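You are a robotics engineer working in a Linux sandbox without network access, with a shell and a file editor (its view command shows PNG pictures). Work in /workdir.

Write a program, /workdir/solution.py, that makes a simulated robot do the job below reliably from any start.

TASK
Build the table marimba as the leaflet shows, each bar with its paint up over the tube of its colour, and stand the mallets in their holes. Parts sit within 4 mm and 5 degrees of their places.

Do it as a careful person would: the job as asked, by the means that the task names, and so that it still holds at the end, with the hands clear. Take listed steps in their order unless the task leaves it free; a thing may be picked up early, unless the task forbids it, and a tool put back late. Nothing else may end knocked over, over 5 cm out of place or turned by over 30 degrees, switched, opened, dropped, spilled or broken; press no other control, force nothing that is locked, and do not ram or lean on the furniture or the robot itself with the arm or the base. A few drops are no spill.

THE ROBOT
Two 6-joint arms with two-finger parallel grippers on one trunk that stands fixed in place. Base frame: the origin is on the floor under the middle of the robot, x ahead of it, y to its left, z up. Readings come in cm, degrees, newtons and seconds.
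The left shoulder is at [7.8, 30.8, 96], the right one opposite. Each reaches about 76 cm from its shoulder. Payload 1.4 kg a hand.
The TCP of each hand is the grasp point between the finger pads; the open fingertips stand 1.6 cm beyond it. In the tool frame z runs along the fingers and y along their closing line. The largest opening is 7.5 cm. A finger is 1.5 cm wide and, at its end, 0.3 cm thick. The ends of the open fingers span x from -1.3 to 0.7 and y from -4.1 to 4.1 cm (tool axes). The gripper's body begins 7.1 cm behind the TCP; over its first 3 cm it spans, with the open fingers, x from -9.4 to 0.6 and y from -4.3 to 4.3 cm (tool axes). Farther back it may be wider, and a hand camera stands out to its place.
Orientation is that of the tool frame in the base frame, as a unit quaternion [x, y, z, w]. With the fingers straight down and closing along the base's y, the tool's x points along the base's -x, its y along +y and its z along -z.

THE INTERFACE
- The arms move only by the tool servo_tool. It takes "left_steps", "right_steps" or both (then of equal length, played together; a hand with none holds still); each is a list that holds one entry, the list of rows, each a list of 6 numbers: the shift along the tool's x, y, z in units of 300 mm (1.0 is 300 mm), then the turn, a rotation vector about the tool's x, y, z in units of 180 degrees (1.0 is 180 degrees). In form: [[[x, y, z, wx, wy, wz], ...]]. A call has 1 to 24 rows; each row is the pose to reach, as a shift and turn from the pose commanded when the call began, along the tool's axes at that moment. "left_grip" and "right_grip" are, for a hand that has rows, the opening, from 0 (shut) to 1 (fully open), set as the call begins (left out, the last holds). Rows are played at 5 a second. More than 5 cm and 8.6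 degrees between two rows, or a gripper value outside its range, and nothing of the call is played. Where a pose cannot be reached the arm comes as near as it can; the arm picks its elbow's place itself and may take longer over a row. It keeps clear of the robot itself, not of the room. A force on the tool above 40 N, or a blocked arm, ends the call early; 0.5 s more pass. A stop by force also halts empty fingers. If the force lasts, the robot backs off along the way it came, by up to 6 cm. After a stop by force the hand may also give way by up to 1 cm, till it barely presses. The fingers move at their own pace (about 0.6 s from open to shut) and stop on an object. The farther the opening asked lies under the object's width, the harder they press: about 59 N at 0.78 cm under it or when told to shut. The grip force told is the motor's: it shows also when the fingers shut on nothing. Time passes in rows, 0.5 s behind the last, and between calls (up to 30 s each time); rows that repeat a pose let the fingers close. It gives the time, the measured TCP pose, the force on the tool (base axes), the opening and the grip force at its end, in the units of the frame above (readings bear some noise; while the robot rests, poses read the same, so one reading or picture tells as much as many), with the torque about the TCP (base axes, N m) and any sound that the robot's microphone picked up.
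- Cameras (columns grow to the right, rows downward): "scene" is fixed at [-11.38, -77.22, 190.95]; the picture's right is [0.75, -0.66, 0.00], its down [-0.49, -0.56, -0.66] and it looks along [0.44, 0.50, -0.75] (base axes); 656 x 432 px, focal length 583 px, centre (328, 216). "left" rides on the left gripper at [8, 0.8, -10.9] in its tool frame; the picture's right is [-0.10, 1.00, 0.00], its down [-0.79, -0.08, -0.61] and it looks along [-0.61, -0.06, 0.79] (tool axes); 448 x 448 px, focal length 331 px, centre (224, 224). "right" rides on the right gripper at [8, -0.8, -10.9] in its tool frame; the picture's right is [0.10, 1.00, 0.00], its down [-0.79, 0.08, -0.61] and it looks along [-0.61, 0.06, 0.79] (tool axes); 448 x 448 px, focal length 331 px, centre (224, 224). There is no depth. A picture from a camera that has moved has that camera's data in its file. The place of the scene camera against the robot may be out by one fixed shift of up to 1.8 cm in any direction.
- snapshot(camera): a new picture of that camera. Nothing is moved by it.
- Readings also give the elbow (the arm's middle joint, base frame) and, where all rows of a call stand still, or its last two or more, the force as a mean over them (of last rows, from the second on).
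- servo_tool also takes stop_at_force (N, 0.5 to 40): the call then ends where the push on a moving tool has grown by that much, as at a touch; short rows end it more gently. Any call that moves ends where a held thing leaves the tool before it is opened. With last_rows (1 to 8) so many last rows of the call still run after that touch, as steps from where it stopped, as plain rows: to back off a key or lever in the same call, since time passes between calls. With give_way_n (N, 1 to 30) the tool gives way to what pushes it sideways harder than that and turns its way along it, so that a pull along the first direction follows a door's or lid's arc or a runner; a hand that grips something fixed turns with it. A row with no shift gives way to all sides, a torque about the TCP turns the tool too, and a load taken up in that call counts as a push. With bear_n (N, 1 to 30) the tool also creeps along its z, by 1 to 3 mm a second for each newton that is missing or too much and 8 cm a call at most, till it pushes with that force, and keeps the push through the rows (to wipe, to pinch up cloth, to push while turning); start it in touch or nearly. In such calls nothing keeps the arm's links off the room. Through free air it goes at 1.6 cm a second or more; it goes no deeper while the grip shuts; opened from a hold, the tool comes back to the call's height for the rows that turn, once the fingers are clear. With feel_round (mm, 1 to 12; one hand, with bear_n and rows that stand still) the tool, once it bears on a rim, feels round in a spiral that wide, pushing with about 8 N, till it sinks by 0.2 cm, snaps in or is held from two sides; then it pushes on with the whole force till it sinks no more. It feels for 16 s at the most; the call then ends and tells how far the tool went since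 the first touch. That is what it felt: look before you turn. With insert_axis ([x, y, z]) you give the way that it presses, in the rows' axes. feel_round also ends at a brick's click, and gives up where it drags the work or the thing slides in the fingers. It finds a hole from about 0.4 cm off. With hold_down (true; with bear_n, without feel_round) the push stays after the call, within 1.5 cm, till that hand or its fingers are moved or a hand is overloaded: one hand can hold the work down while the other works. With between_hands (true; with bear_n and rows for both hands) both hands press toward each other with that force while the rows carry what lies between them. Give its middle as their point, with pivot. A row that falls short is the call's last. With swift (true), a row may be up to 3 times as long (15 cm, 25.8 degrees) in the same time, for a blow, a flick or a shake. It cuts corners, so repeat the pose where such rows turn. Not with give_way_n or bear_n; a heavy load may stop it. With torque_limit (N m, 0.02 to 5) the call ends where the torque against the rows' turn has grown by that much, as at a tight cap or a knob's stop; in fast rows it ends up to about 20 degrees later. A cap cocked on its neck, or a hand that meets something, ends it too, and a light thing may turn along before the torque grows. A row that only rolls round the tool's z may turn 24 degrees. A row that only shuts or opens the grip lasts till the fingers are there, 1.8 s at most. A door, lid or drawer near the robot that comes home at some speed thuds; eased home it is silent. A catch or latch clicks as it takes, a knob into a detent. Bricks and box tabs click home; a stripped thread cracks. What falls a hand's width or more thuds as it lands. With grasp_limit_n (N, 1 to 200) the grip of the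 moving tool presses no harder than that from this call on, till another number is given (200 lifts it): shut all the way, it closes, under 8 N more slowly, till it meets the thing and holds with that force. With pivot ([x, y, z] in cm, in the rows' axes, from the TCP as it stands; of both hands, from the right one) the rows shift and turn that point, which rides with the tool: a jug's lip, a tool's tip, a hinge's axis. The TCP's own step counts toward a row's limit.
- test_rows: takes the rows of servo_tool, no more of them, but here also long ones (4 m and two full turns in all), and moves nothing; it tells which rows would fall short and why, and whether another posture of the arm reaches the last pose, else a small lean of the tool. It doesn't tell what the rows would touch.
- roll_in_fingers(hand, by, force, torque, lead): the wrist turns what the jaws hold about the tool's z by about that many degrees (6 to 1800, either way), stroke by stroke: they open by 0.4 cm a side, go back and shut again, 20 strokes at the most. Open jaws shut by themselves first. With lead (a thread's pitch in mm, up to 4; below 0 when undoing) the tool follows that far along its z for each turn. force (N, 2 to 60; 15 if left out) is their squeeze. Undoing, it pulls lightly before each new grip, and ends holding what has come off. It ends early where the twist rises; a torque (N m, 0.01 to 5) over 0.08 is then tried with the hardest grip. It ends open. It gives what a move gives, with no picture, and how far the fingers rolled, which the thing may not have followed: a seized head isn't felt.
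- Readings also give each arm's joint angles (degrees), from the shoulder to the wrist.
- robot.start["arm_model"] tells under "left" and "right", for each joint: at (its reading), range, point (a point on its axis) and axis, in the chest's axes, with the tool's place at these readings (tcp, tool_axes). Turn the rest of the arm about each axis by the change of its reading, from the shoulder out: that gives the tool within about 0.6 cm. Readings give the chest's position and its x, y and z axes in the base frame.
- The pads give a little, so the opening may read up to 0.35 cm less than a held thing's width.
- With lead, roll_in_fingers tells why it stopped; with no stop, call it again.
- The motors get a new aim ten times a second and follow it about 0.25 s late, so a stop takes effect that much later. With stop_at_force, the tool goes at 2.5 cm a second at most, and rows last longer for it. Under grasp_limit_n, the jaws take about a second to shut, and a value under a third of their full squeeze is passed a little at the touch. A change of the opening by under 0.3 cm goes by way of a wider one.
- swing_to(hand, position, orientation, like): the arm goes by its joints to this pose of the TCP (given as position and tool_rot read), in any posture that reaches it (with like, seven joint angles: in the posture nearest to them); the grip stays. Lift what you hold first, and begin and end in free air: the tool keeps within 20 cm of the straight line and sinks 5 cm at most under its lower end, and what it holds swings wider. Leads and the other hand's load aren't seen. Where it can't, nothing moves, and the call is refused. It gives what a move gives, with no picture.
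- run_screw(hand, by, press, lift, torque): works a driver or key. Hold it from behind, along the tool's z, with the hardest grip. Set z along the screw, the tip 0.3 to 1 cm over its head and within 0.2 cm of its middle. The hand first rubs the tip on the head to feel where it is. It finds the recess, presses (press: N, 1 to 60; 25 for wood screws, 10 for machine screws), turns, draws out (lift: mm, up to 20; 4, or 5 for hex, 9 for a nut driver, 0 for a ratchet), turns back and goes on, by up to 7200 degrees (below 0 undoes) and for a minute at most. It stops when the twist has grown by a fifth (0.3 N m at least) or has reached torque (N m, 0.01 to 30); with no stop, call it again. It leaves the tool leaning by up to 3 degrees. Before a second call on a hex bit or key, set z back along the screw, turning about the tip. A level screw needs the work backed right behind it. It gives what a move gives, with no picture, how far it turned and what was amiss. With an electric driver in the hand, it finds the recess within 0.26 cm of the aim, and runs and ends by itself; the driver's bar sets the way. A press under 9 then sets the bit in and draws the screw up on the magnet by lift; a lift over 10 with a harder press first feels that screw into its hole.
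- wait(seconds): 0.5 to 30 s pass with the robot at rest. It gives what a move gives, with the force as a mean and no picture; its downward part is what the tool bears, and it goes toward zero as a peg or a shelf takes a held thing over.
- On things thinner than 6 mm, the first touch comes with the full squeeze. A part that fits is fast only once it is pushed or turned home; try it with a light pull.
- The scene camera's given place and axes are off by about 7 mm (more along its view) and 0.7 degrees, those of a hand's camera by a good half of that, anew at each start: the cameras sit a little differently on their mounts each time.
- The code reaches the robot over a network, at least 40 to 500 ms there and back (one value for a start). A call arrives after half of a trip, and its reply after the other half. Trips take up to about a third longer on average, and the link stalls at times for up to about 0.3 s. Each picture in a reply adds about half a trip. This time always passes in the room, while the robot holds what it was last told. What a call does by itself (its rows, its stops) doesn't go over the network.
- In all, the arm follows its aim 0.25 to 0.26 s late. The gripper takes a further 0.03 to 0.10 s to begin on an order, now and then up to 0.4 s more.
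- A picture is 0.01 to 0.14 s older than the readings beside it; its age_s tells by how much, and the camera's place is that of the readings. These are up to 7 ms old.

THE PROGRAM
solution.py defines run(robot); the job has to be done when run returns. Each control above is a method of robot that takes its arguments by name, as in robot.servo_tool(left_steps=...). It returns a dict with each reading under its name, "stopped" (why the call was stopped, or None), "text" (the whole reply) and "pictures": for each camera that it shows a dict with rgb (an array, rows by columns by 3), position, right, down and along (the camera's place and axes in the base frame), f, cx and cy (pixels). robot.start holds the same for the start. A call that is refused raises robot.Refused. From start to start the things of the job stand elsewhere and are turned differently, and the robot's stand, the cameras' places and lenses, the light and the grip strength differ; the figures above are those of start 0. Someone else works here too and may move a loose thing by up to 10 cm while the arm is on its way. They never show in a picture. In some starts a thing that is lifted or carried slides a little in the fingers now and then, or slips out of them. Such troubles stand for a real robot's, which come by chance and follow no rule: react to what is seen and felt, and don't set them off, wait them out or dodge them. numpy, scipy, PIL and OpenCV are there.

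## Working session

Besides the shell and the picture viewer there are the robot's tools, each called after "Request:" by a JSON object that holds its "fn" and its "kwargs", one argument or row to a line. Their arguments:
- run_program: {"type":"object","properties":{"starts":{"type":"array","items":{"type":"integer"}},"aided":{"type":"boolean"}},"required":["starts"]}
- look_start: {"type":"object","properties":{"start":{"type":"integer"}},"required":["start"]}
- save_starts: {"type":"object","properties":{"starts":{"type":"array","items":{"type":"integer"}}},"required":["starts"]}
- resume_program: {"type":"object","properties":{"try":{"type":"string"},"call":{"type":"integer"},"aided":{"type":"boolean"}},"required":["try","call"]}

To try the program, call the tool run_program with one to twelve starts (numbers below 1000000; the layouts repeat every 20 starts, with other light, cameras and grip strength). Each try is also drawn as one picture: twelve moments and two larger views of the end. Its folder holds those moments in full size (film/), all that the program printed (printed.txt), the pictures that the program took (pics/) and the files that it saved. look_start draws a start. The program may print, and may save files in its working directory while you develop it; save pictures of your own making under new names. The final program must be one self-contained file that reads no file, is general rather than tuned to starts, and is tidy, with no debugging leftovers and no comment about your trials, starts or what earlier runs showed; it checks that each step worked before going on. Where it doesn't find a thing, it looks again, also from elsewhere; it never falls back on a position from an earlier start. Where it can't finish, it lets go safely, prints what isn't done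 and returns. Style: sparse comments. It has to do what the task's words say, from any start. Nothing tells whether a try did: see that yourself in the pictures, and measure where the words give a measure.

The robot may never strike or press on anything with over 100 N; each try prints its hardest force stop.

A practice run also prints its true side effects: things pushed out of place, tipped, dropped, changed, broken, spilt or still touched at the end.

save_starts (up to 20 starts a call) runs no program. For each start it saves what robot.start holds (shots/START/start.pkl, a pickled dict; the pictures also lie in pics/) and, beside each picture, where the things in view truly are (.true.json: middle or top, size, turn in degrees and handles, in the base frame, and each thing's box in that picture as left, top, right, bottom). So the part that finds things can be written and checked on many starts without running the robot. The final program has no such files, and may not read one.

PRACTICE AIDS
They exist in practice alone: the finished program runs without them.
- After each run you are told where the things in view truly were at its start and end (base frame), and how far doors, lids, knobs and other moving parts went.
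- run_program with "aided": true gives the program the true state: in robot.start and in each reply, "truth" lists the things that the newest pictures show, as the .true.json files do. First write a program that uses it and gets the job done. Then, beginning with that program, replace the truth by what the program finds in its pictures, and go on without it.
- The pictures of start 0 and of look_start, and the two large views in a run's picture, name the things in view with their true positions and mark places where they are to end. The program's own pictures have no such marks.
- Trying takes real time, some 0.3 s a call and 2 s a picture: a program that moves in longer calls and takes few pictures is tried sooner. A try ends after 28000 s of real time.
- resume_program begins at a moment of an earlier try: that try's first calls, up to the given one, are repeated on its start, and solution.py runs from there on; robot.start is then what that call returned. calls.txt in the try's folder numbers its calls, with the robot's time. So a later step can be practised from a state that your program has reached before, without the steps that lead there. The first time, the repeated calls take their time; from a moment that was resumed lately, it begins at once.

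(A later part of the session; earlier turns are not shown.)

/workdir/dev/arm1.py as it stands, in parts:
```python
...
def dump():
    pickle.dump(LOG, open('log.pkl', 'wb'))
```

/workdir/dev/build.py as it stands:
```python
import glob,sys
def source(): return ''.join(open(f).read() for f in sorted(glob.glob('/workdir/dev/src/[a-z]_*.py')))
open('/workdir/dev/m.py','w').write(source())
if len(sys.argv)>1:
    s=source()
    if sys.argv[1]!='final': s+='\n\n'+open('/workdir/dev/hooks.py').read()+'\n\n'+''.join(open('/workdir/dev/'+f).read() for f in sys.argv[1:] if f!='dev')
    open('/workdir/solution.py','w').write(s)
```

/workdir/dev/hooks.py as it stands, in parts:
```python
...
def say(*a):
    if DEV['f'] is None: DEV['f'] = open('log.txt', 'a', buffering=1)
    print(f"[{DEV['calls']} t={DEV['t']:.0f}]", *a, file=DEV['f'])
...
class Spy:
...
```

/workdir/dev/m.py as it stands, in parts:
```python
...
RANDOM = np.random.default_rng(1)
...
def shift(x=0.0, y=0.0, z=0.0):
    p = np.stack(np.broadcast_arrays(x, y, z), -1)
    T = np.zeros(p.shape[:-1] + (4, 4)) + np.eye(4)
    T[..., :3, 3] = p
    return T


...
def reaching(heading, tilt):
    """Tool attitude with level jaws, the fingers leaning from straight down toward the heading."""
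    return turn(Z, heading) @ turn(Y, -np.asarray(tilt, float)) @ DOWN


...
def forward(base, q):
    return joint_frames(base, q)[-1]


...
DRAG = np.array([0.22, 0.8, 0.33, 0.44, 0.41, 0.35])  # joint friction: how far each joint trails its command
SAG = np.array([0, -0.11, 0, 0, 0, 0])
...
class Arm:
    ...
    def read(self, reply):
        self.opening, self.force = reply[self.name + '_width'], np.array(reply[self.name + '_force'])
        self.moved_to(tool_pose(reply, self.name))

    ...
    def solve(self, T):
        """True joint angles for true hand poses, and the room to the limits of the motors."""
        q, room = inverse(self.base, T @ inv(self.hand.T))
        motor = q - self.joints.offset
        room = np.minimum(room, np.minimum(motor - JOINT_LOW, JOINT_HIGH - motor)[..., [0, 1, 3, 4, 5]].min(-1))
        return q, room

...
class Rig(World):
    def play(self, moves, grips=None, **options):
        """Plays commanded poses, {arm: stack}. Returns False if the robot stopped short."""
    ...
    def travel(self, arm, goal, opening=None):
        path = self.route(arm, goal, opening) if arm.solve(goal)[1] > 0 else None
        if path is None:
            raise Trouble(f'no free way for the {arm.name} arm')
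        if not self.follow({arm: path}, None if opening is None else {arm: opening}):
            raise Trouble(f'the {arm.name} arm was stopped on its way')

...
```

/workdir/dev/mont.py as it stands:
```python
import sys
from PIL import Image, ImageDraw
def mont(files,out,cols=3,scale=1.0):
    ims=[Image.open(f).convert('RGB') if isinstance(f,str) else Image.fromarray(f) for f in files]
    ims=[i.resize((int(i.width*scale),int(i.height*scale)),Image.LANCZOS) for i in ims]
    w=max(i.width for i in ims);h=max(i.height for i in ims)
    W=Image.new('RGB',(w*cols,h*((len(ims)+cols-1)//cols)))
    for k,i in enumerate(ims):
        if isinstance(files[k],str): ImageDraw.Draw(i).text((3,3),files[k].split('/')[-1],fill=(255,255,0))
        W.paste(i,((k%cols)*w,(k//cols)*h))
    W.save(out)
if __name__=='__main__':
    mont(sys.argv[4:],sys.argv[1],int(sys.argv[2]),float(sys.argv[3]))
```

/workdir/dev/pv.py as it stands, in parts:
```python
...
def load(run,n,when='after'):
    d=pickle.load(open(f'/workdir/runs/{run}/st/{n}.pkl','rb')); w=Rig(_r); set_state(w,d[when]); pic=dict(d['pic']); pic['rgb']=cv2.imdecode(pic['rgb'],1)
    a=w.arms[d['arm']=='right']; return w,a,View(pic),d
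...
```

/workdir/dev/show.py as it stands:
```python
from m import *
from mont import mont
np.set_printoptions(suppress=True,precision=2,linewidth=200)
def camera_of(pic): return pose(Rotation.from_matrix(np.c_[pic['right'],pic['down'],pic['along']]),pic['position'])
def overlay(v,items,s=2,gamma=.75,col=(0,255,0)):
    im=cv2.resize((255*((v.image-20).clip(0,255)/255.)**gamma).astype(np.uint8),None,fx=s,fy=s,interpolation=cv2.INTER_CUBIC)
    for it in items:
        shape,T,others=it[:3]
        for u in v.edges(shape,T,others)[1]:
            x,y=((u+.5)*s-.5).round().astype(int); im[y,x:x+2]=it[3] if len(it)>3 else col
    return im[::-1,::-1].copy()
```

View /workdir/tmp/a.png

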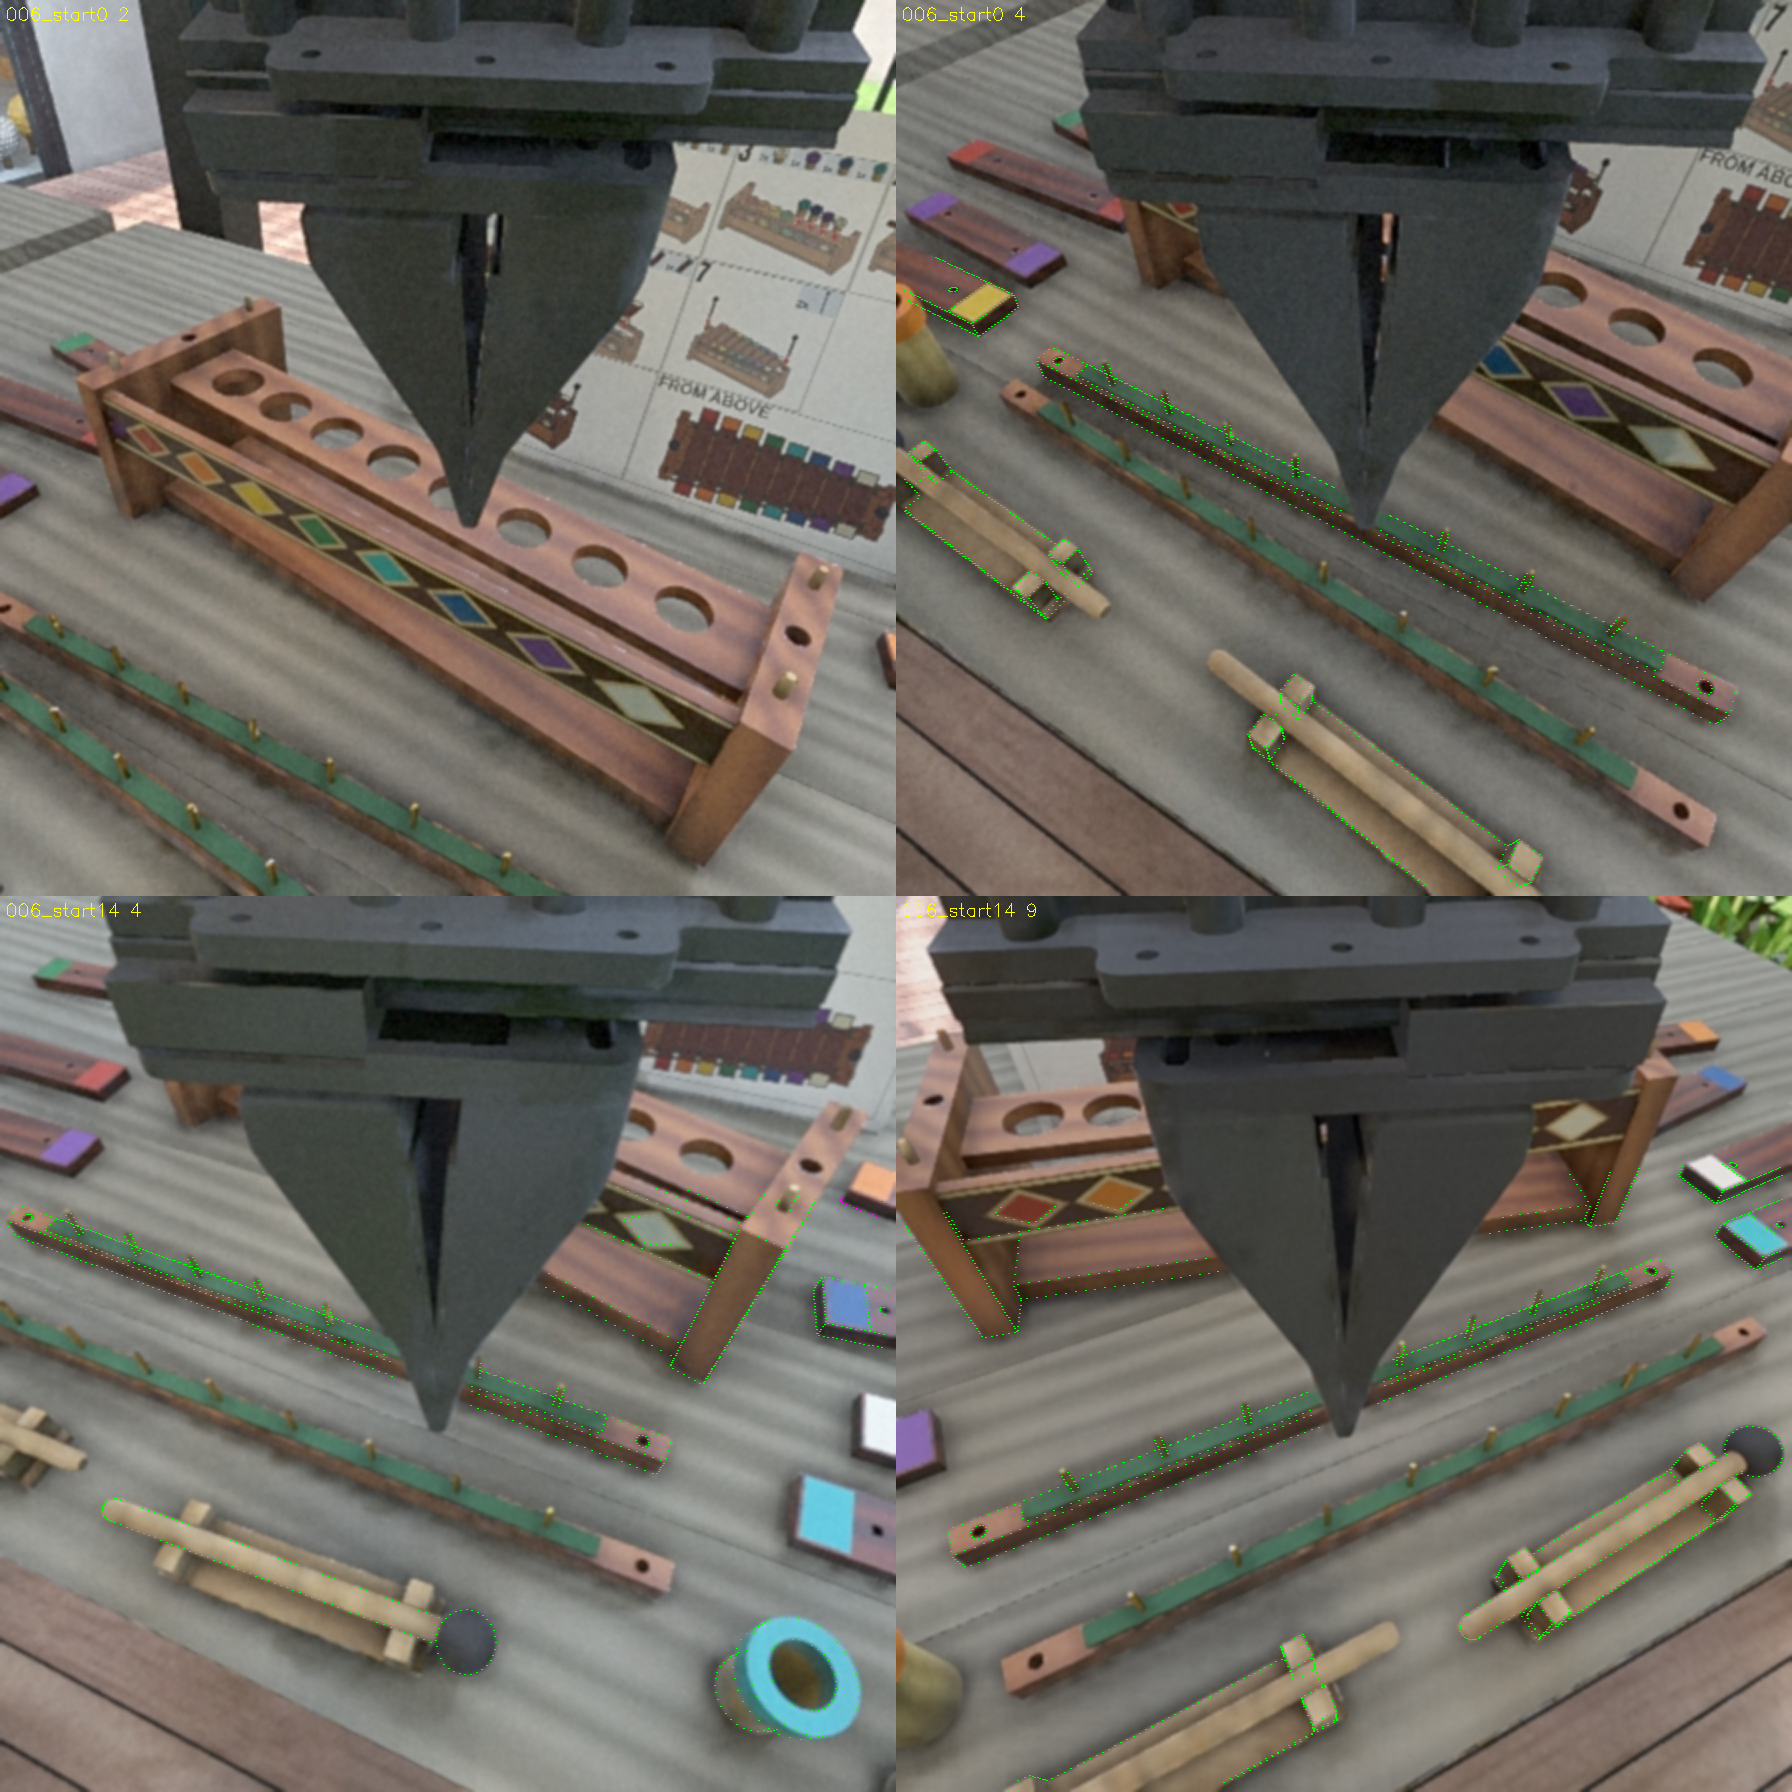

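```bash
cd /workdir/dev; cat > x2.py <<'E'
def run(robot):
    w = Rig(Spy(robot)); V = int(_os.getcwd().split('start')[-1]); rec = []
    try:
        arm = w.arms[0]; T = shift(62, 10, 95) @ reaching(-10, 42)
        w.travel(arm, T); q0 = arm.solve(T)[0]
        def go(way):
            before = arm.joints.q.copy(); w.play({arm: forward(arm.base, np.array(way))}); rec.append((before, np.array(way), arm.joints.q.copy(), arm.force))
        if V < 4:
            hold, ease = ((3, 1), (1, 0), (3, 0), (6, 1))[V]
            for k in range(90):
                q = arm.solve(shift(*RANDOM.normal(size=3) * [.15, .15, .3]) @ T)[0]; lead = np.sign(q - arm.joints.q)
                go([q + SAG + lead * DRAG] * (1 + hold) + [q + SAG] * ease)
        elif V < 6:
            d = np.array([1, -1, 1, -1, 1, 1.]); q = q0.copy()
            for s in (1, -1, 1, -1):
                q = q + s * d * 2.5; go([q] * 3)
                for k in range(24): q = q + s * d * .1; go([q] * (1 if V == 4 else 5))
        else:
            d = np.array([1, -1, 1, -1, 1, 1.]); q = q0.copy()
            for s in (1, -1, 1, -1, 1, -1):
                q = q + s * d * 2.5; go([q])
                for k in range(14):
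                    if V == 6: go([q])
                    else: before = arm.joints.q.copy(); arm.read(w.robot.wait(seconds=.5)); rec.append((before, np.array([q]), arm.joints.q.copy(), arm.force))
    except Exception:
        say(_tb.format_exc()); print(_tb.format_exc())
    _pk.dump(rec, open('rec.pkl', 'wb'))
E
python build.py x2.py
```

```text
(no output)
```

Request:
{"fn": "run_program", "kwargs": {
  "starts": [0,1,2,3,4,5,6,7]
}}

```text
start 0: the program ran to its end; ended at 156 s after 91 calls; force stops 0; side effects: none; picture: runs/007_start0/film.png
truly, at the start (base frame, cm): marimba frame middle [63.3, -0.7, 80.5], turned -99.0 degrees; pin rail middle [44.7, -1.2, 76.2], turned -94.0 degrees; marimba mallet middle [38.4, 13.9, 76.6], turned -3.0 degrees; pin rail middle [49.2, -1.0, 76.2], turned -90.0 degrees; marimba mallet middle [37.8, -10.4, 76.6], turned -5.0 degrees; red-rimmed bamboo tube middle [45.0, 32.7, 78.2], turned -89.0 degrees; red-tipped marimba bar middle [64.4, 35.8, 74.9], turned 2.0 degrees; orange-rimmed bamboo tube middle [44.0, 25.2, 77.8], turned -90.0 degrees; orange-tipped marimba bar middle [72.7, -38.0, 74.9], turned 9.0 degrees; yellow-rimmed bamboo tube middle [44.0, -38.4, 77.4], turned -90.0 degrees; yellow-tipped marimba bar middle [50.6, 35.3, 74.9], turned 1.0 degrees; green-rimmed bamboo tube middle [42.5, 48.1, 77.2], turned -69.0 degrees; green-tipped marimba bar middle [72.1, 34.0, 74.9], turned -10.0 degrees; teal-rimmed bamboo tube middle [38.6, -26.9, 76.9], turned -80.0 degrees; teal-tipped marimba bar middle [50.4, -34.3, 74.9], turned 3.0 degrees; blue-rimmed bamboo tube middle [39.2, 30.8, 76.6], turned -90.0 degrees
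truly, at the end (base frame, cm): marimba frame middle [63.3, -0.7, 80.5], turned -99.0 degrees; pin rail middle [44.7, -1.2, 76.2], turned -94.0 degrees; marimba mallet middle [38.4, 13.9, 76.6], turned -3.0 degrees; pin rail middle [49.2, -1.0, 76.2], turned -90.0 degrees; marimba mallet middle [37.8, -10.4, 76.6], turned -5.0 degrees; red-rimmed bamboo tube middle [45.0, 32.7, 78.2], turned -89.0 degrees; red-tipped marimba bar middle [64.4, 35.8, 74.9], turned 2.0 degrees; orange-rimmed bamboo tube middle [44.0, 25.2, 77.8], turned -90.0 degrees; orange-tipped marimba bar middle [72.7, -38.0, 74.9], turned 9.0 degrees; yellow-rimmed bamboo tube middle [44.0, -38.4, 77.4], turned -90.0 degrees; yellow-tipped marimba bar middle [50.6, 35.3, 74.9], turned 1.0 degrees; green-rimmed bamboo tube middle [42.5, 48.1, 77.2], turned -69.0 degrees; green-tipped marimba bar middle [72.1, 34.0, 74.9], turned -10.0 degrees; teal-rimmed bamboo tube middle [38.6, -26.9, 76.9], turned -80.0 degrees; teal-tipped marimba bar middle [50.4, -34.3, 74.9], turned 3.0 degrees; blue-rimmed bamboo tube middle [39.2, 30.8, 76.6], turned -90.0 degrees

start 1: the program ran to its end; ended at 114 s after 91 calls; force stops 0; side effects: none; picture: runs/007_start1/film.png
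truly, at the start (base frame, cm): marimba frame middle [63.2, -1.2, 80.5], turned -84.0 degrees; pin rail middle [44.9, -0.9, 76.2], turned -93.0 degrees; marimba mallet middle [39.0, 10.3, 76.6], turned 0.0 degrees; pin rail middle [49.4, -3.6, 76.2], turned -91.0 degrees; marimba mallet middle [37.5, -11.9, 76.6], turned 4.0 degrees; red-rimmed bamboo tube middle [44.0, 36.4, 78.2], turned -90.0 degrees; red-tipped marimba bar middle [63.1, 33.6, 74.9], turned 1.0 degrees; orange-rimmed bamboo tube middle [43.3, 24.9, 77.8], turned -71.0 degrees; orange-tipped marimba bar middle [74.9, -36.2, 74.9], turned 16.0 degrees; yellow-rimmed bamboo tube middle [44.0, -38.4, 77.4], turned -90.0 degrees; yellow-tipped marimba bar middle [50.8, 34.8, 74.9], turned -6.0 degrees; green-rimmed bamboo tube middle [49.7, 50.6, 77.2], turned -109.0 degrees; green-tipped marimba bar middle [68.9, 33.6, 74.9], turned -2.0 degrees; teal-rimmed bamboo tube middle [43.1, -26.6, 76.9], turned -72.0 degrees; teal-tipped marimba bar middle [49.5, -39.2, 74.9], turned -1.0 degrees; blue-rimmed bamboo tube middle [36.8, 30.0, 76.6], turned -96.0 degrees
truly, at the end (base frame, cm): marimba frame middle [63.2, -1.2, 80.5], turned -84.0 degrees; pin rail middle [44.9, -0.9, 76.2], turned -93.0 degrees; marimba mallet middle [39.0, 10.3, 76.6], turned 0.0 degrees; pin rail middle [49.4, -3.6, 76.2], turned -91.0 degrees; marimba mallet middle [37.5, -11.9, 76.6], turned 4.0 degrees; red-rimmed bamboo tube middle [44.0, 36.4, 78.2], turned -90.0 degrees; red-tipped marimba bar middle [63.1, 33.6, 74.9], turned 1.0 degrees; orange-rimmed bamboo tube middle [43.3, 24.9, 77.8], turned -71.0 degrees; orange-tipped marimba bar middle [74.9, -36.2, 74.9], turned 16.0 degrees; yellow-rimmed bamboo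 tube middle [44.0, -38.4, 77.4], turned -90.0 degrees; yellow-tipped marimba bar middle [50.8, 34.8, 74.9], turned -6.0 degrees; green-rimmed bamboo tube middle [49.7, 50.6, 77.2], turned -109.0 degrees; green-tipped marimba bar middle [68.9, 33.6, 74.9], turned -2.0 degrees; teal-rimmed bamboo tube middle [43.1, -26.6, 76.9], turned -72.0 degrees; teal-tipped marimba bar middle [49.5, -39.2, 74.9], turned -1.0 degrees; blue-rimmed bamboo tube middle [36.8, 30.0, 76.6], turned -96.0 degrees

start 2: the program ran to its end; ended at 140 s after 91 calls; force stops 0; side effects: none; picture: runs/007_start2/film.png
truly, at the start (base frame, cm): marimba frame middle [62.3, 1.1, 80.5], turned -86.0 degrees; pin rail middle [45.0, -1.8, 76.2], turned -88.0 degrees; marimba mallet middle [38.2, 11.9, 76.6], turned 7.0 degrees; pin rail middle [50.2, -2.2, 76.2], turned -89.0 degrees; marimba mallet middle [36.5, -15.0, 76.6], turned -1.0 degrees; red-rimmed bamboo tube middle [44.0, 36.4, 78.2], turned -90.0 degrees; red-tipped marimba bar middle [64.2, 35.1, 74.9], turned 7.0 degrees; orange-rimmed bamboo tube middle [49.0, 23.9, 77.8], turned -86.0 degrees; orange-tipped marimba bar middle [70.4, -40.9, 74.9], turned 2.0 degrees; yellow-rimmed bamboo tube middle [44.0, -38.4, 77.4], turned -90.0 degrees; yellow-tipped marimba bar middle [50.3, 37.8, 74.9], turned -3.0 degrees; green-rimmed bamboo tube middle [44.2, 42.4, 77.2], turned -90.0 degrees; green-tipped marimba bar middle [74.9, 34.7, 74.9], turned -16.0 degrees; teal-rimmed bamboo tube middle [45.3, -27.6, 76.9], turned -89.0 degrees; teal-tipped marimba bar middle [50.9, -33.5, 74.9], turned -2.0 degrees; blue-rimmed bamboo tube middle [41.5, 30.7, 76.6], turned -92.0 degrees
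truly, at the end (base frame, cm): marimba frame middle [62.3, 1.1, 80.5], turned -86.0 degrees; pin rail middle [45.0, -1.8, 76.2], turned -88.0 degrees; marimba mallet middle [38.2, 11.9, 76.6], turned 7.0 degrees; pin rail middle [50.2, -2.2, 76.2], turned -89.0 degrees; marimba mallet middle [36.5, -15.0, 76.6], turned -1.0 degrees; red-rimmed bamboo tube middle [44.0, 36.4, 78.2], turned -90.0 degrees; red-tipped marimba bar middle [64.2, 35.1, 74.9], turned 7.0 degrees; orange-rimmed bamboo tube middle [49.0, 23.9, 77.8], turned -86.0 degrees; orange-tipped marimba bar middle [70.4, -40.9, 74.9], turned 2.0 degrees; yellow-rimmed bamboo tube middle [44.0, -38.4, 77.4], turned -90.0 degrees; yellow-tipped marimba bar middle [50.3, 37.8, 74.9], turned -3.0 degrees; green-rimmed bamboo tube middle [44.2, 42.4, 77.2], turned -90.0 degrees; green-tipped marimba bar middle [74.9, 34.7, 74.9], turned -16.0 degrees; teal-rimmed bamboo tube middle [45.3, -27.6, 76.9], turned -89.0 degrees; teal-tipped marimba bar middle [50.9, -33.5, 74.9], turned -2.0 degrees; blue-rimmed bamboo tube middle [41.5, 30.7, 76.6], turned -92.0 degrees

start 3: the program ran to its end; ended at 207 s after 91 calls; force stops 0; side effects: none; picture: runs/007_start3/film.png
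truly, at the start (base frame, cm): marimba frame middle [62.8, 0.8, 80.5], turned -100.0 degrees; pin rail middle [44.2, -2.0, 76.2], turned -93.0 degrees; marimba mallet middle [38.2, 10.2, 76.6], turned -6.0 degrees; pin rail middle [49.2, -1.0, 76.2], turned -90.0 degrees; marimba mallet middle [38.7, -13.1, 76.6], turned -3.0 degrees; red-rimmed bamboo tube middle [45.4, 35.5, 78.2], turned -83.0 degrees; red-tipped marimba bar middle [62.8, 35.0, 74.9], turned 0.0 degrees; orange-rimmed bamboo tube middle [42.1, 24.3, 77.8], turned -85.0 degrees; orange-tipped marimba bar middle [74.7, -37.9, 74.9], turned 22.0 degrees; yellow-rimmed bamboo tube middle [41.0, -38.4, 77.4], turned -94.0 degrees; yellow-tipped marimba bar middle [51.8, 37.2, 74.9], turned 2.0 degrees; green-rimmed bamboo tube middle [45.0, 45.9, 77.2], turned -73.0 degrees; green-tipped marimba bar middle [74.3, 32.3, 74.9], turned -34.0 degrees; teal-rimmed bamboo tube middle [42.7, -27.3, 76.9], turned -88.0 degrees; teal-tipped marimba bar middle [49.8, -40.4, 74.9], turned 0.0 degrees; blue-rimmed bamboo tube middle [37.9, 34.2, 76.6], turned -104.0 degrees
truly, at the end (base frame, cm): marimba frame middle [62.8, 0.8, 80.5], turned -100.0 degrees; pin rail middle [44.2, -2.0, 76.2], turned -93.0 degrees; marimba mallet middle [38.2, 10.2, 76.6], turned -6.0 degrees; pin rail middle [49.2, -1.0, 76.2], turned -90.0 degrees; marimba mallet middle [38.7, -13.1, 76.6], turned -3.0 degrees; red-rimmed bamboo tube middle [45.4, 35.5, 78.2], turned -83.0 degrees; red-tipped marimba bar middle [62.8, 35.0, 74.9], turned 0.0 degrees; orange-rimmed bamboo tube middle [42.1, 24.3, 77.8], turned -85.0 degrees; orange-tipped marimba bar middle [74.7, -37.9, 74.9], turned 22.0 degrees; yellow-rimmed bamboo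 tube middle [41.0, -38.4, 77.4], turned -94.0 degrees; yellow-tipped marimba bar middle [51.8, 37.2, 74.9], turned 2.0 degrees; green-rimmed bamboo tube middle [45.0, 45.9, 77.2], turned -73.0 degrees; green-tipped marimba bar middle [74.3, 32.3, 74.9], turned -34.0 degrees; teal-rimmed bamboo tube middle [42.7, -27.3, 76.9], turned -88.0 degrees; teal-tipped marimba bar middle [49.8, -40.4, 74.9], turned 0.0 degrees; blue-rimmed bamboo tube middle [37.9, 34.2, 76.6], turned -104.0 degrees

start 4: the program ran to its end; ended at 131 s after 101 calls; force stops 0; side effects: none; picture: runs/007_start4/film.png
truly, at the start (base frame, cm): marimba frame middle [65.0, 4.2, 80.5], turned -81.0 degrees; pin rail middle [43.4, 4.8, 76.2], turned -91.0 degrees; marimba mallet middle [37.5, 14.7, 76.6], turned 8.0 degrees; pin rail middle [49.5, 1.4, 76.2], turned -92.0 degrees; marimba mallet middle [36.9, -6.6, 76.6], turned -4.0 degrees; red-rimmed bamboo tube middle [45.0, 40.0, 78.2], turned -83.0 degrees; red-tipped marimba bar middle [63.5, 39.2, 74.9], turned 4.0 degrees; orange-rimmed bamboo tube middle [37.2, 28.7, 77.8], turned -102.0 degrees; orange-tipped marimba bar middle [72.4, -33.4, 74.9], turned -14.0 degrees; yellow-rimmed bamboo tube middle [44.0, -33.4, 77.4], turned -90.0 degrees; yellow-tipped marimba bar middle [51.3, 41.0, 74.9], turned 2.0 degrees; green-rimmed bamboo tube middle [37.3, 49.1, 77.2], turned -88.0 degrees; green-tipped marimba bar middle [75.4, 40.9, 74.9], turned -4.0 degrees; teal-rimmed bamboo tube middle [41.9, -21.5, 76.9], turned -86.0 degrees; teal-tipped marimba bar middle [50.4, -31.4, 74.9], turned 4.0 degrees; blue-rimmed bamboo tube middle [49.3, 27.6, 76.6], turned -123.0 degrees
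truly, at the end (base frame, cm): marimba frame middle [65.0, 4.2, 80.5], turned -81.0 degrees; pin rail middle [43.4, 4.8, 76.2], turned -91.0 degrees; marimba mallet middle [37.5, 14.7, 76.6], turned 8.0 degrees; pin rail middle [49.5, 1.4, 76.2], turned -92.0 degrees; red-rimmed bamboo tube middle [45.0, 40.0, 78.2], turned -83.0 degrees; red-tipped marimba bar middle [63.5, 39.2, 74.9], turned 4.0 degrees; orange-rimmed bamboo tube middle [37.2, 28.7, 77.8], turned -102.0 degrees; orange-tipped marimba bar middle [72.4, -33.4, 74.9], turned -14.0 degrees; yellow-rimmed bamboo tube middle [44.0, -33.4, 77.4], turned -90.0 degrees; yellow-tipped marimba bar middle [51.3, 41.0, 74.9], turned 2.0 degrees; green-rimmed bamboo tube middle [37.3, 49.1, 77.2], turned -88.0 degrees; green-tipped marimba bar middle [75.4, 40.9, 74.9], turned -4.0 degrees; teal-rimmed bamboo tube middle [41.9, -21.5, 76.9], turned -86.0 degrees; teal-tipped marimba bar middle [50.4, -31.4, 74.9], turned 4.0 degrees; blue-rimmed bamboo tube middle [49.3, 27.6, 76.6], turned -123.0 degrees; blue-tipped marimba bar middle [63.8, -34.6, 74.9], turned 5.0 degrees

start 5: the program ran to its end; ended at 174 s after 101 calls; force stops 0; side effects: none; picture: runs/007_start5/film.png
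truly, at the start (base frame, cm): marimba frame middle [63.2, 6.4, 80.5], turned -94.0 degrees; pin rail middle [44.7, 10.2, 76.2], turned -93.0 degrees; marimba mallet middle [37.6, 19.0, 76.6], turned 5.0 degrees; pin rail middle [50.9, 8.6, 76.2], turned -90.0 degrees; marimba mallet middle [36.2, -3.9, 76.6], turned 0.0 degrees; red-rimmed bamboo tube middle [44.0, 46.4, 78.2], turned -90.0 degrees; red-tipped marimba bar middle [64.2, 44.0, 74.9], turned 4.0 degrees; orange-rimmed bamboo tube middle [45.0, 36.5, 77.8], turned -90.0 degrees; orange-tipped marimba bar middle [72.0, -29.6, 74.9], turned -2.0 degrees; yellow-rimmed bamboo tube middle [45.1, -31.1, 77.4], turned -73.0 degrees; yellow-tipped marimba bar middle [51.3, 41.4, 74.9], turned -1.0 degrees; green-rimmed bamboo tube middle [45.5, 54.2, 77.2], turned -95.0 degrees; green-tipped marimba bar middle [73.3, 48.2, 74.9], turned 10.0 degrees; teal-rimmed bamboo tube middle [47.2, -16.9, 76.9], turned -63.0 degrees; teal-tipped marimba bar middle [51.0, -30.1, 74.9], turned 0.0 degrees; blue-rimmed bamboo tube middle [38.4, 33.2, 76.6], turned -109.0 degrees
truly, at the end (base frame, cm): marimba frame middle [63.2, 6.4, 80.5], turned -94.0 degrees; pin rail middle [44.7, 10.2, 76.2], turned -93.0 degrees; marimba mallet middle [37.6, 19.0, 76.6], turned 5.0 degrees; pin rail middle [50.9, 8.6, 76.2], turned -90.0 degrees; marimba mallet middle [36.2, -3.9, 76.6], turned 0.0 degrees; red-rimmed bamboo tube middle [44.0, 46.4, 78.2], turned -90.0 degrees; red-tipped marimba bar middle [64.2, 44.0, 74.9], turned 4.0 degrees; orange-rimmed bamboo tube middle [45.0, 36.5, 77.8], turned -90.0 degrees; orange-tipped marimba bar middle [72.0, -29.6, 74.9], turned -2.0 degrees; yellow-rimmed bamboo tube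 middle [45.1, -31.1, 77.4], turned -73.0 degrees; yellow-tipped marimba bar middle [51.3, 41.4, 74.9], turned -1.0 degrees; green-rimmed bamboo tube middle [45.5, 54.2, 77.2], turned -95.0 degrees; teal-rimmed bamboo tube middle [47.2, -16.9, 76.9], turned -63.0 degrees; teal-tipped marimba bar middle [51.0, -30.1, 74.9], turned 0.0 degrees; blue-rimmed bamboo tube middle [38.4, 33.2, 76.6], turned -109.0 degrees; blue-tipped marimba bar middle [64.4, -29.8, 74.9], turned 6.0 degrees

start 6: the program ran to its end; ended at 116 s after 91 calls; force stops 0; side effects: none; picture: runs/007_start6/film.png
truly, at the start (base frame, cm): marimba frame middle [61.5, -2.1, 80.5], turned -87.0 degrees; pin rail middle [43.1, -0.7, 76.2], turned -90.0 degrees; marimba mallet middle [38.6, 11.7, 76.6], turned -2.0 degrees; pin rail middle [49.1, 1.2, 76.2], turned -91.0 degrees; marimba mallet middle [37.8, -13.7, 76.6], turned 7.0 degrees; red-rimmed bamboo tube middle [44.0, 36.4, 78.2], turned -90.0 degrees; red-tipped marimba bar middle [63.3, 34.8, 74.9], turned 2.0 degrees; orange-rimmed bamboo tube middle [42.0, 25.3, 77.8], turned -90.0 degrees; orange-tipped marimba bar middle [71.5, -35.8, 74.9], turned 2.0 degrees; yellow-rimmed bamboo tube middle [44.0, -38.4, 77.4], turned -90.0 degrees; yellow-tipped marimba bar middle [51.0, 36.2, 74.9], turned -4.0 degrees; green-rimmed bamboo tube middle [42.3, 45.4, 77.2], turned -71.0 degrees; green-tipped marimba bar middle [69.4, 32.1, 74.9], turned 0.0 degrees; teal-rimmed bamboo tube middle [44.0, -27.2, 76.9], turned -90.0 degrees; teal-tipped marimba bar middle [50.7, -35.2, 74.9], turned 8.0 degrees; blue-rimmed bamboo tube middle [43.0, 30.8, 76.6], turned -87.0 degrees
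truly, at the end (base frame, cm): marimba frame middle [61.5, -2.1, 80.5], turned -87.0 degrees; pin rail middle [43.1, -0.7, 76.2], turned -90.0 degrees; marimba mallet middle [38.6, 11.7, 76.6], turned -2.0 degrees; pin rail middle [49.1, 1.2, 76.2], turned -91.0 degrees; marimba mallet middle [37.8, -13.7, 76.6], turned 7.0 degrees; red-rimmed bamboo tube middle [44.0, 36.4, 78.2], turned -90.0 degrees; red-tipped marimba bar middle [63.3, 34.8, 74.9], turned 2.0 degrees; orange-rimmed bamboo tube middle [42.0, 25.3, 77.8], turned -90.0 degrees; orange-tipped marimba bar middle [71.5, -35.8, 74.9], turned 2.0 degrees; yellow-rimmed bamboo tube middle [44.0, -38.4, 77.4], turned -90.0 degrees; yellow-tipped marimba bar middle [51.0, 36.2, 74.9], turned -4.0 degrees; green-rimmed bamboo tube middle [42.3, 45.4, 77.2], turned -71.0 degrees; green-tipped marimba bar middle [69.4, 32.1, 74.9], turned 0.0 degrees; teal-rimmed bamboo tube middle [44.0, -27.2, 76.9], turned -90.0 degrees; teal-tipped marimba bar middle [50.7, -35.2, 74.9], turned 8.0 degrees; blue-rimmed bamboo tube middle [43.0, 30.8, 76.6], turned -87.0 degrees

start 7: the program ran to its end; ended at 112 s after 91 calls; force stops 0; side effects: none; picture: runs/007_start7/film.png
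truly, at the start (base frame, cm): marimba frame middle [64.0, -0.5, 80.5], turned -98.0 degrees; pin rail middle [46.0, -0.6, 76.2], turned -90.0 degrees; marimba mallet middle [38.9, 8.6, 76.6], turned -4.0 degrees; pin rail middle [49.8, -0.9, 76.2], turned -92.0 degrees; marimba mallet middle [40.3, -13.9, 76.6], turned 5.0 degrees; red-rimmed bamboo tube middle [44.0, 36.4, 78.2], turned -90.0 degrees; red-tipped marimba bar middle [64.7, 37.5, 74.9], turned 1.0 degrees; orange-rimmed bamboo tube middle [44.4, 24.4, 77.8], turned -94.0 degrees; orange-tipped marimba bar middle [70.2, -40.3, 74.9], turned 4.0 degrees; yellow-rimmed bamboo tube middle [44.0, -38.4, 77.4], turned -90.0 degrees; yellow-tipped marimba bar middle [50.0, 34.0, 74.9], turned 2.0 degrees; green-rimmed bamboo tube middle [38.1, 44.4, 77.2], turned -113.0 degrees; green-tipped marimba bar middle [78.0, 36.3, 74.9], turned -13.0 degrees; teal-rimmed bamboo tube middle [44.0, -27.2, 76.9], turned -90.0 degrees; teal-tipped marimba bar middle [51.1, -32.7, 74.9], turned -8.0 degrees; blue-rimmed bamboo tube middle [39.7, 30.1, 76.6], turned -91.0 degrees
truly, at the end (base frame, cm): marimba frame middle [64.0, -0.5, 80.5], turned -98.0 degrees; pin rail middle [46.0, -0.6, 76.2], turned -90.0 degrees; marimba mallet middle [38.9, 8.6, 76.6], turned -4.0 degrees; pin rail middle [49.8, -0.9, 76.2], turned -92.0 degrees; marimba mallet middle [40.3, -13.9, 76.6], turned 5.0 degrees; red-rimmed bamboo tube middle [44.0, 36.4, 78.2], turned -90.0 degrees; red-tipped marimba bar middle [64.7, 37.5, 74.9], turned 1.0 degrees; orange-rimmed bamboo tube middle [44.4, 24.4, 77.8], turned -94.0 degrees; orange-tipped marimba bar middle [70.2, -40.3, 74.9], turned 4.0 degrees; yellow-rimmed bamboo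 tube middle [44.0, -38.4, 77.4], turned -90.0 degrees; yellow-tipped marimba bar middle [50.0, 34.0, 74.9], turned 2.0 degrees; green-rimmed bamboo tube middle [38.1, 44.4, 77.2], turned -113.0 degrees; green-tipped marimba bar middle [78.0, 36.3, 74.9], turned -13.0 degrees; teal-rimmed bamboo tube middle [44.0, -27.2, 76.9], turned -90.0 degrees; teal-tipped marimba bar middle [51.1, -32.7, 74.9], turned -8.0 degrees; blue-rimmed bamboo tube middle [39.7, 30.1, 76.6], turned -91.0 degrees
```

```bash
cd /workdir/dev; cat > an7.py <<'E'
from show import *
import pickle
base=shift(6,30,96)
def rec(k): return pickle.load(open(f'../runs/007_start{k}/rec.pkl','rb'))
for k in range(4):
    R=rec(k); b=np.array([r[0] for r in R]); c=np.array([r[1][0] for r in R]); a=np.array([r[2] for r in R])
    print('variant',k)
    for j in range(6):
        d=c[:,j]-b[:,j]; s=''
        for sg in(1,-1):
            i=(sg*d>DRAG[j]+.12)
            for lo,hi in((.12,.4),(.4,9)):
                ii=(sg*d>DRAG[j]+lo)&(sg*d<DRAG[j]+hi)
                s+=f' | {sg:+d} n{ii.sum():2d} lag {np.mean((c-a)[ii,j]):+.2f}±{np.std((c-a)[ii,j]):.2f}' if ii.sum()>2 else ' |'+' '*22
        print(j,s)
for k in(4,5,6,7):
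    R=rec(k); c=np.array([r[1][0] for r in R]); a=np.array([r[2] for r in R]); print('variant',k)
    n=25 if k<6 else 15
    for j in(0,1,2,3): print(j,(c-a)[:n,j]); print(' ',(c-a)[n:2*n,j])
E
python an7.py 2>/dev/null
```

```text
variant 0
0  | +1 n17 lag +0.26±0.09 |                       | -1 n24 lag -0.29±0.07 |                      
1  | +1 n14 lag +0.88±0.17 | +1 n23 lag +1.02±0.24 | -1 n10 lag -0.99±0.18 | -1 n27 lag -1.10±0.24
2  | +1 n 4 lag +0.41±0.15 | +1 n37 lag +0.43±0.44 | -1 n 4 lag -0.59±0.62 | -1 n41 lag -0.50±0.53
3  | +1 n 9 lag +0.26±0.59 | +1 n32 lag +0.34±0.36 | -1 n 9 lag -0.33±0.26 | -1 n37 lag -0.54±0.29
4  | +1 n20 lag +0.36±0.13 | +1 n 4 lag +0.58±0.10 | -1 n23 lag -0.33±0.12 |                      
5  | +1 n23 lag +0.37±0.09 |                       | -1 n18 lag -0.30±0.15 |                      
variant 1
0  | +1 n22 lag +0.21±0.09 | +1 n 5 lag +0.33±0.08 | -1 n20 lag -0.18±0.05 | -1 n 3 lag -0.33±0.07
1  | +1 n18 lag +0.95±0.15 | +1 n30 lag +1.16±0.22 | -1 n13 lag -0.80±0.20 | -1 n19 lag -0.98±0.29
2  | +1 n 4 lag +0.25±0.73 | +1 n23 lag +0.05±0.43 | -1 n 8 lag -0.56±0.29 | -1 n46 lag -1.22±0.59
3  | +1 n 4 lag +0.55±0.22 | +1 n43 lag +0.77±0.40 | -1 n 6 lag -0.15±0.23 | -1 n28 lag -0.15±0.31
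4  | +1 n28 lag +0.37±0.13 |                       | -1 n20 lag -0.32±0.15 | -1 n 3 lag -0.29±0.21
5  | +1 n27 lag +0.34±0.10 | +1 n 7 lag +0.31±0.07 | -1 n15 lag -0.17±0.08 |                      
variant 2
0  | +1 n20 lag +0.21±0.06 | +1 n 4 lag +0.35±0.06 | -1 n25 lag -0.16±0.06 |                      
1  | +1 n18 lag +0.92±0.20 | +1 n25 lag +1.11±0.26 | -1 n13 lag -0.82±0.23 | -1 n22 lag -1.01±0.31
2  | +1 n 8 lag +0.25±0.30 | +1 n28 lag +0.24±0.59 |                       | -1 n50 lag -0.95±0.57
3  | +1 n 9 lag +0.31±0.27 | +1 n40 lag +0.56±0.41 | -1 n 7 lag -0.36±0.33 | -1 n31 lag -0.28±0.39
4  | +1 n25 lag +0.29±0.15 | +1 n 8 lag +0.38±0.12 | -1 n23 lag -0.24±0.17 |                      
5  | +1 n26 lag +0.29±0.12 | +1 n 3 lag +0.38±0.14 | -1 n23 lag -0.21±0.10 |                      
variant 3
0  | +1 n21 lag +0.31±0.07 | +1 n 5 lag +0.33±0.03 | -1 n20 lag -0.26±0.05 |                      
1  | +1 n12 lag +0.86±0.19 | +1 n25 lag +1.13±0.23 | -1 n15 lag -0.86±0.26 | -1 n23 lag -1.02±0.21
2  | +1 n 4 lag +0.40±0.28 | +1 n31 lag +0.02±0.49 | -1 n 3 lag -0.68±0.26 | -1 n47 lag -0.67±0.47
3  | +1 n10 lag +0.47±0.23 | +1 n36 lag +0.47±0.32 | -1 n 6 lag -0.26±0.40 | -1 n32 lag -0.39±0.29
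4  | +1 n32 lag +0.46±0.12 |                       | -1 n17 lag -0.39±0.14 |                      
5  | +1 n19 lag +0.24±0.13 |                       | -1 n23 lag -0.33±0.11 | -1 n 3 lag -0.40±0.14
variant 4
0 [0.23 0.07 0.22 0.17 0.19 0.24 0.26 0.31 0.24 0.16 0.22 0.07 0.23 0.28 0.32 0.21 0.23 0.2  0.14 0.26 0.26 0.21 0.16 0.16 0.17]
  [-0.25 -0.29 -0.38 -0.26 -0.38 -0.43 -0.45 -0.38 -0.36 -0.38 -0.48 -0.29 -0.37 -0.27 -0.25 -0.22 -0.23 -0.25 -0.28 -0.25 -0.25 -0.36 -0.41 -0.32 -0.42]
1 [-1.5  -1.17 -0.82 -0.89 -0.86 -0.82 -0.83 -0.55 -0.51 -0.48 -0.71 -0.73 -0.78 -0.82 -0.88 -0.92 -0.77 -0.63 -0.7  -0.74 -0.94 -0.75 -0.83 -0.73 -1.02]
  [1.33 0.92 0.96 1.01 1.   0.75 0.73 0.89 0.82 0.76 0.75 0.32 0.48 0.51 0.68 0.42 0.7  0.62 0.73 0.88 0.91 1.01 0.62 0.79 0.93]
2 [ 1.11  0.92  0.04  0.26 -0.03  0.   -0.11 -0.55 -0.47 -0.4   0.06 -0.    0.04  0.07 -0.    0.05 -0.22 -0.37 -0.2  -0.34  0.18 -0.07  0.07 -0.22  0.33]
  [-1.44 -0.97 -0.93 -0.94 -1.03 -0.6  -0.46 -0.67 -0.58 -0.68 -0.49  0.39  0.1   0.16 -0.17  0.29 -0.15  0.06 -0.01 -0.64 -0.75 -0.84  0.01 -0.36 -0.51]
3 [-1.28 -1.02 -0.38 -0.26 -0.13 -0.11 -0.07  0.33  0.08  0.1  -0.23 -0.21 -0.29 -0.03  0.    0.05 -0.01  0.29  0.11  0.21 -0.05  0.04 -0.07  0.17 -0.25]
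  [ 1.12  0.87  0.88  0.96  0.61  0.53  0.51  0.71  0.62  0.58  0.43 -0.21  0.05  0.06  0.32 -0.26  0.13  0.08  0.12  0.54  0.61  0.73  0.02  0.33  0.47]
variant 5
0 [0.24 0.34 0.29 0.4  0.34 0.33 0.26 0.31 0.4  0.23 0.27 0.33 0.24 0.2  0.28 0.27 0.36 0.34 0.42 0.37 0.32 0.31 0.33 0.37 0.36]
  [-0.32 -0.22 -0.26 -0.2  -0.12 -0.18 -0.22 -0.15 -0.16 -0.21 -0.14 -0.24 -0.31 -0.19 -0.24 -0.34 -0.27 -0.19 -0.22 -0.23 -0.31 -0.22 -0.13 -0.18 -0.28]
1 [-0.95 -0.93 -1.04 -1.13 -0.76 -0.8  -0.84 -0.93 -0.8  -0.69 -0.81 -0.96 -0.6  -0.7  -0.84 -0.81 -0.9  -1.04 -0.77 -0.83 -0.91 -0.93 -1.15 -0.68 -0.79]
  [1.39 1.12 0.82 0.77 0.74 0.4  0.51 0.65 0.78 0.8  0.85 1.14 1.09 0.77 0.86 0.56 0.66 0.75 0.51 0.58 0.56 0.67 0.87 0.94 1.18]
2 [-0.05 -0.14 -0.02  0.06 -0.3  -0.19 -0.24 -0.14 -0.19 -0.49 -0.28  0.   -0.47 -0.36 -0.13 -0.17 -0.06  0.08 -0.08  0.01  0.08  0.08  0.44 -0.21 -0.07]
  [-1.39 -1.34 -0.55 -0.7  -0.45  0.1   0.   -0.16 -0.81 -0.77 -0.82 -1.26 -1.17 -0.33 -0.46  0.07 -0.02 -0.2   0.03  0.01  0.14 -0.52 -0.87 -0.9  -1.29]
3 [-0.52 -0.49 -0.59 -0.64  0.13 -0.07 -0.03 -0.14  0.19  0.28  0.07 -0.23  0.18  0.09 -0.2  -0.03 -0.14 -0.29 -0.02 -0.12 -0.24 -0.22 -0.5   0.1  -0.02]
  [ 1.04  1.15  0.42  0.59  0.35 -0.12  0.02  0.17  0.52  0.43  0.54  0.91  0.98  0.15  0.28 -0.15  0.04  0.22 -0.12  0.04 -0.13  0.29  0.53  0.61  0.93]
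variant 6
0 [0.58 0.53 0.57 0.56 0.56 0.54 0.54 0.53 0.52 0.51 0.51 0.5  0.5  0.49 0.49]
  [-0.25 -0.21 -0.2  -0.19 -0.2  -0.19 -0.18 -0.17 -0.17 -0.17 -0.13 -0.12 -0.11 -0.1  -0.09]
1 [-1.15 -1.17 -1.22 -1.21 -1.25 -1.24 -1.24 -1.22 -1.21 -1.2  -1.2  -1.19 -1.19 -1.14 -1.15]
  [1.3  1.3  1.29 1.31 1.26 1.24 1.23 1.22 1.06 1.06 1.09 1.08 1.06 1.05 1.04]
2 [0.38 0.44 0.53 0.51 0.62 0.6  0.6  0.58 0.58 0.56 0.56 0.57 0.57 0.5  0.53]
  [-1.55 -1.65 -1.63 -1.67 -1.55 -1.52 -1.53 -1.51 -1.16 -1.16 -1.24 -1.24 -1.22 -1.19 -1.17]
3 [-0.48 -0.51 -0.59 -0.58 -0.65 -0.64 -0.64 -0.63 -0.65 -0.64 -0.64 -0.65 -0.65 -0.63 -0.67]
  [1.07 1.16 1.15 1.16 1.1  1.09 1.1  1.09 0.81 0.81 0.85 0.86 0.85 0.84 0.83]
variant 7
0 [0.35 0.3  0.27 0.27 0.27 0.26 0.26 0.24 0.23 0.23 0.23 0.23 0.22 0.25 0.25]
  [-0.28 -0.21 -0.2  -0.19 -0.18 -0.18 -0.17 -0.16 -0.15 -0.16 -0.15 -0.12 -0.11 -0.11 -0.11]
1 [-1.38 -1.37 -1.26 -1.26 -1.11 -1.1  -1.1  -1.12 -1.12 -1.12 -1.12 -1.13 -1.11 -1.15 -1.16]
  [1.13 0.92 0.91 0.89 0.88 0.83 0.82 0.74 0.72 0.69 0.67 0.85 0.84 0.84 0.79]
2 [0.62 0.66 0.42 0.43 0.15 0.13 0.16 0.19 0.2  0.23 0.28 0.31 0.29 0.39 0.41]
  [-1.06 -0.98 -0.96 -0.9  -0.88 -0.77 -0.75 -0.61 -0.55 -0.49 -0.47 -0.84 -0.82 -0.82 -0.74]
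3 [-0.52 -0.57 -0.44 -0.46 -0.21 -0.2  -0.23 -0.24 -0.25 -0.28 -0.33 -0.35 -0.34 -0.44 -0.46]
  [0.68 0.62 0.61 0.58 0.56 0.5  0.49 0.43 0.39 0.37 0.36 0.69 0.68 0.68 0.64]
```

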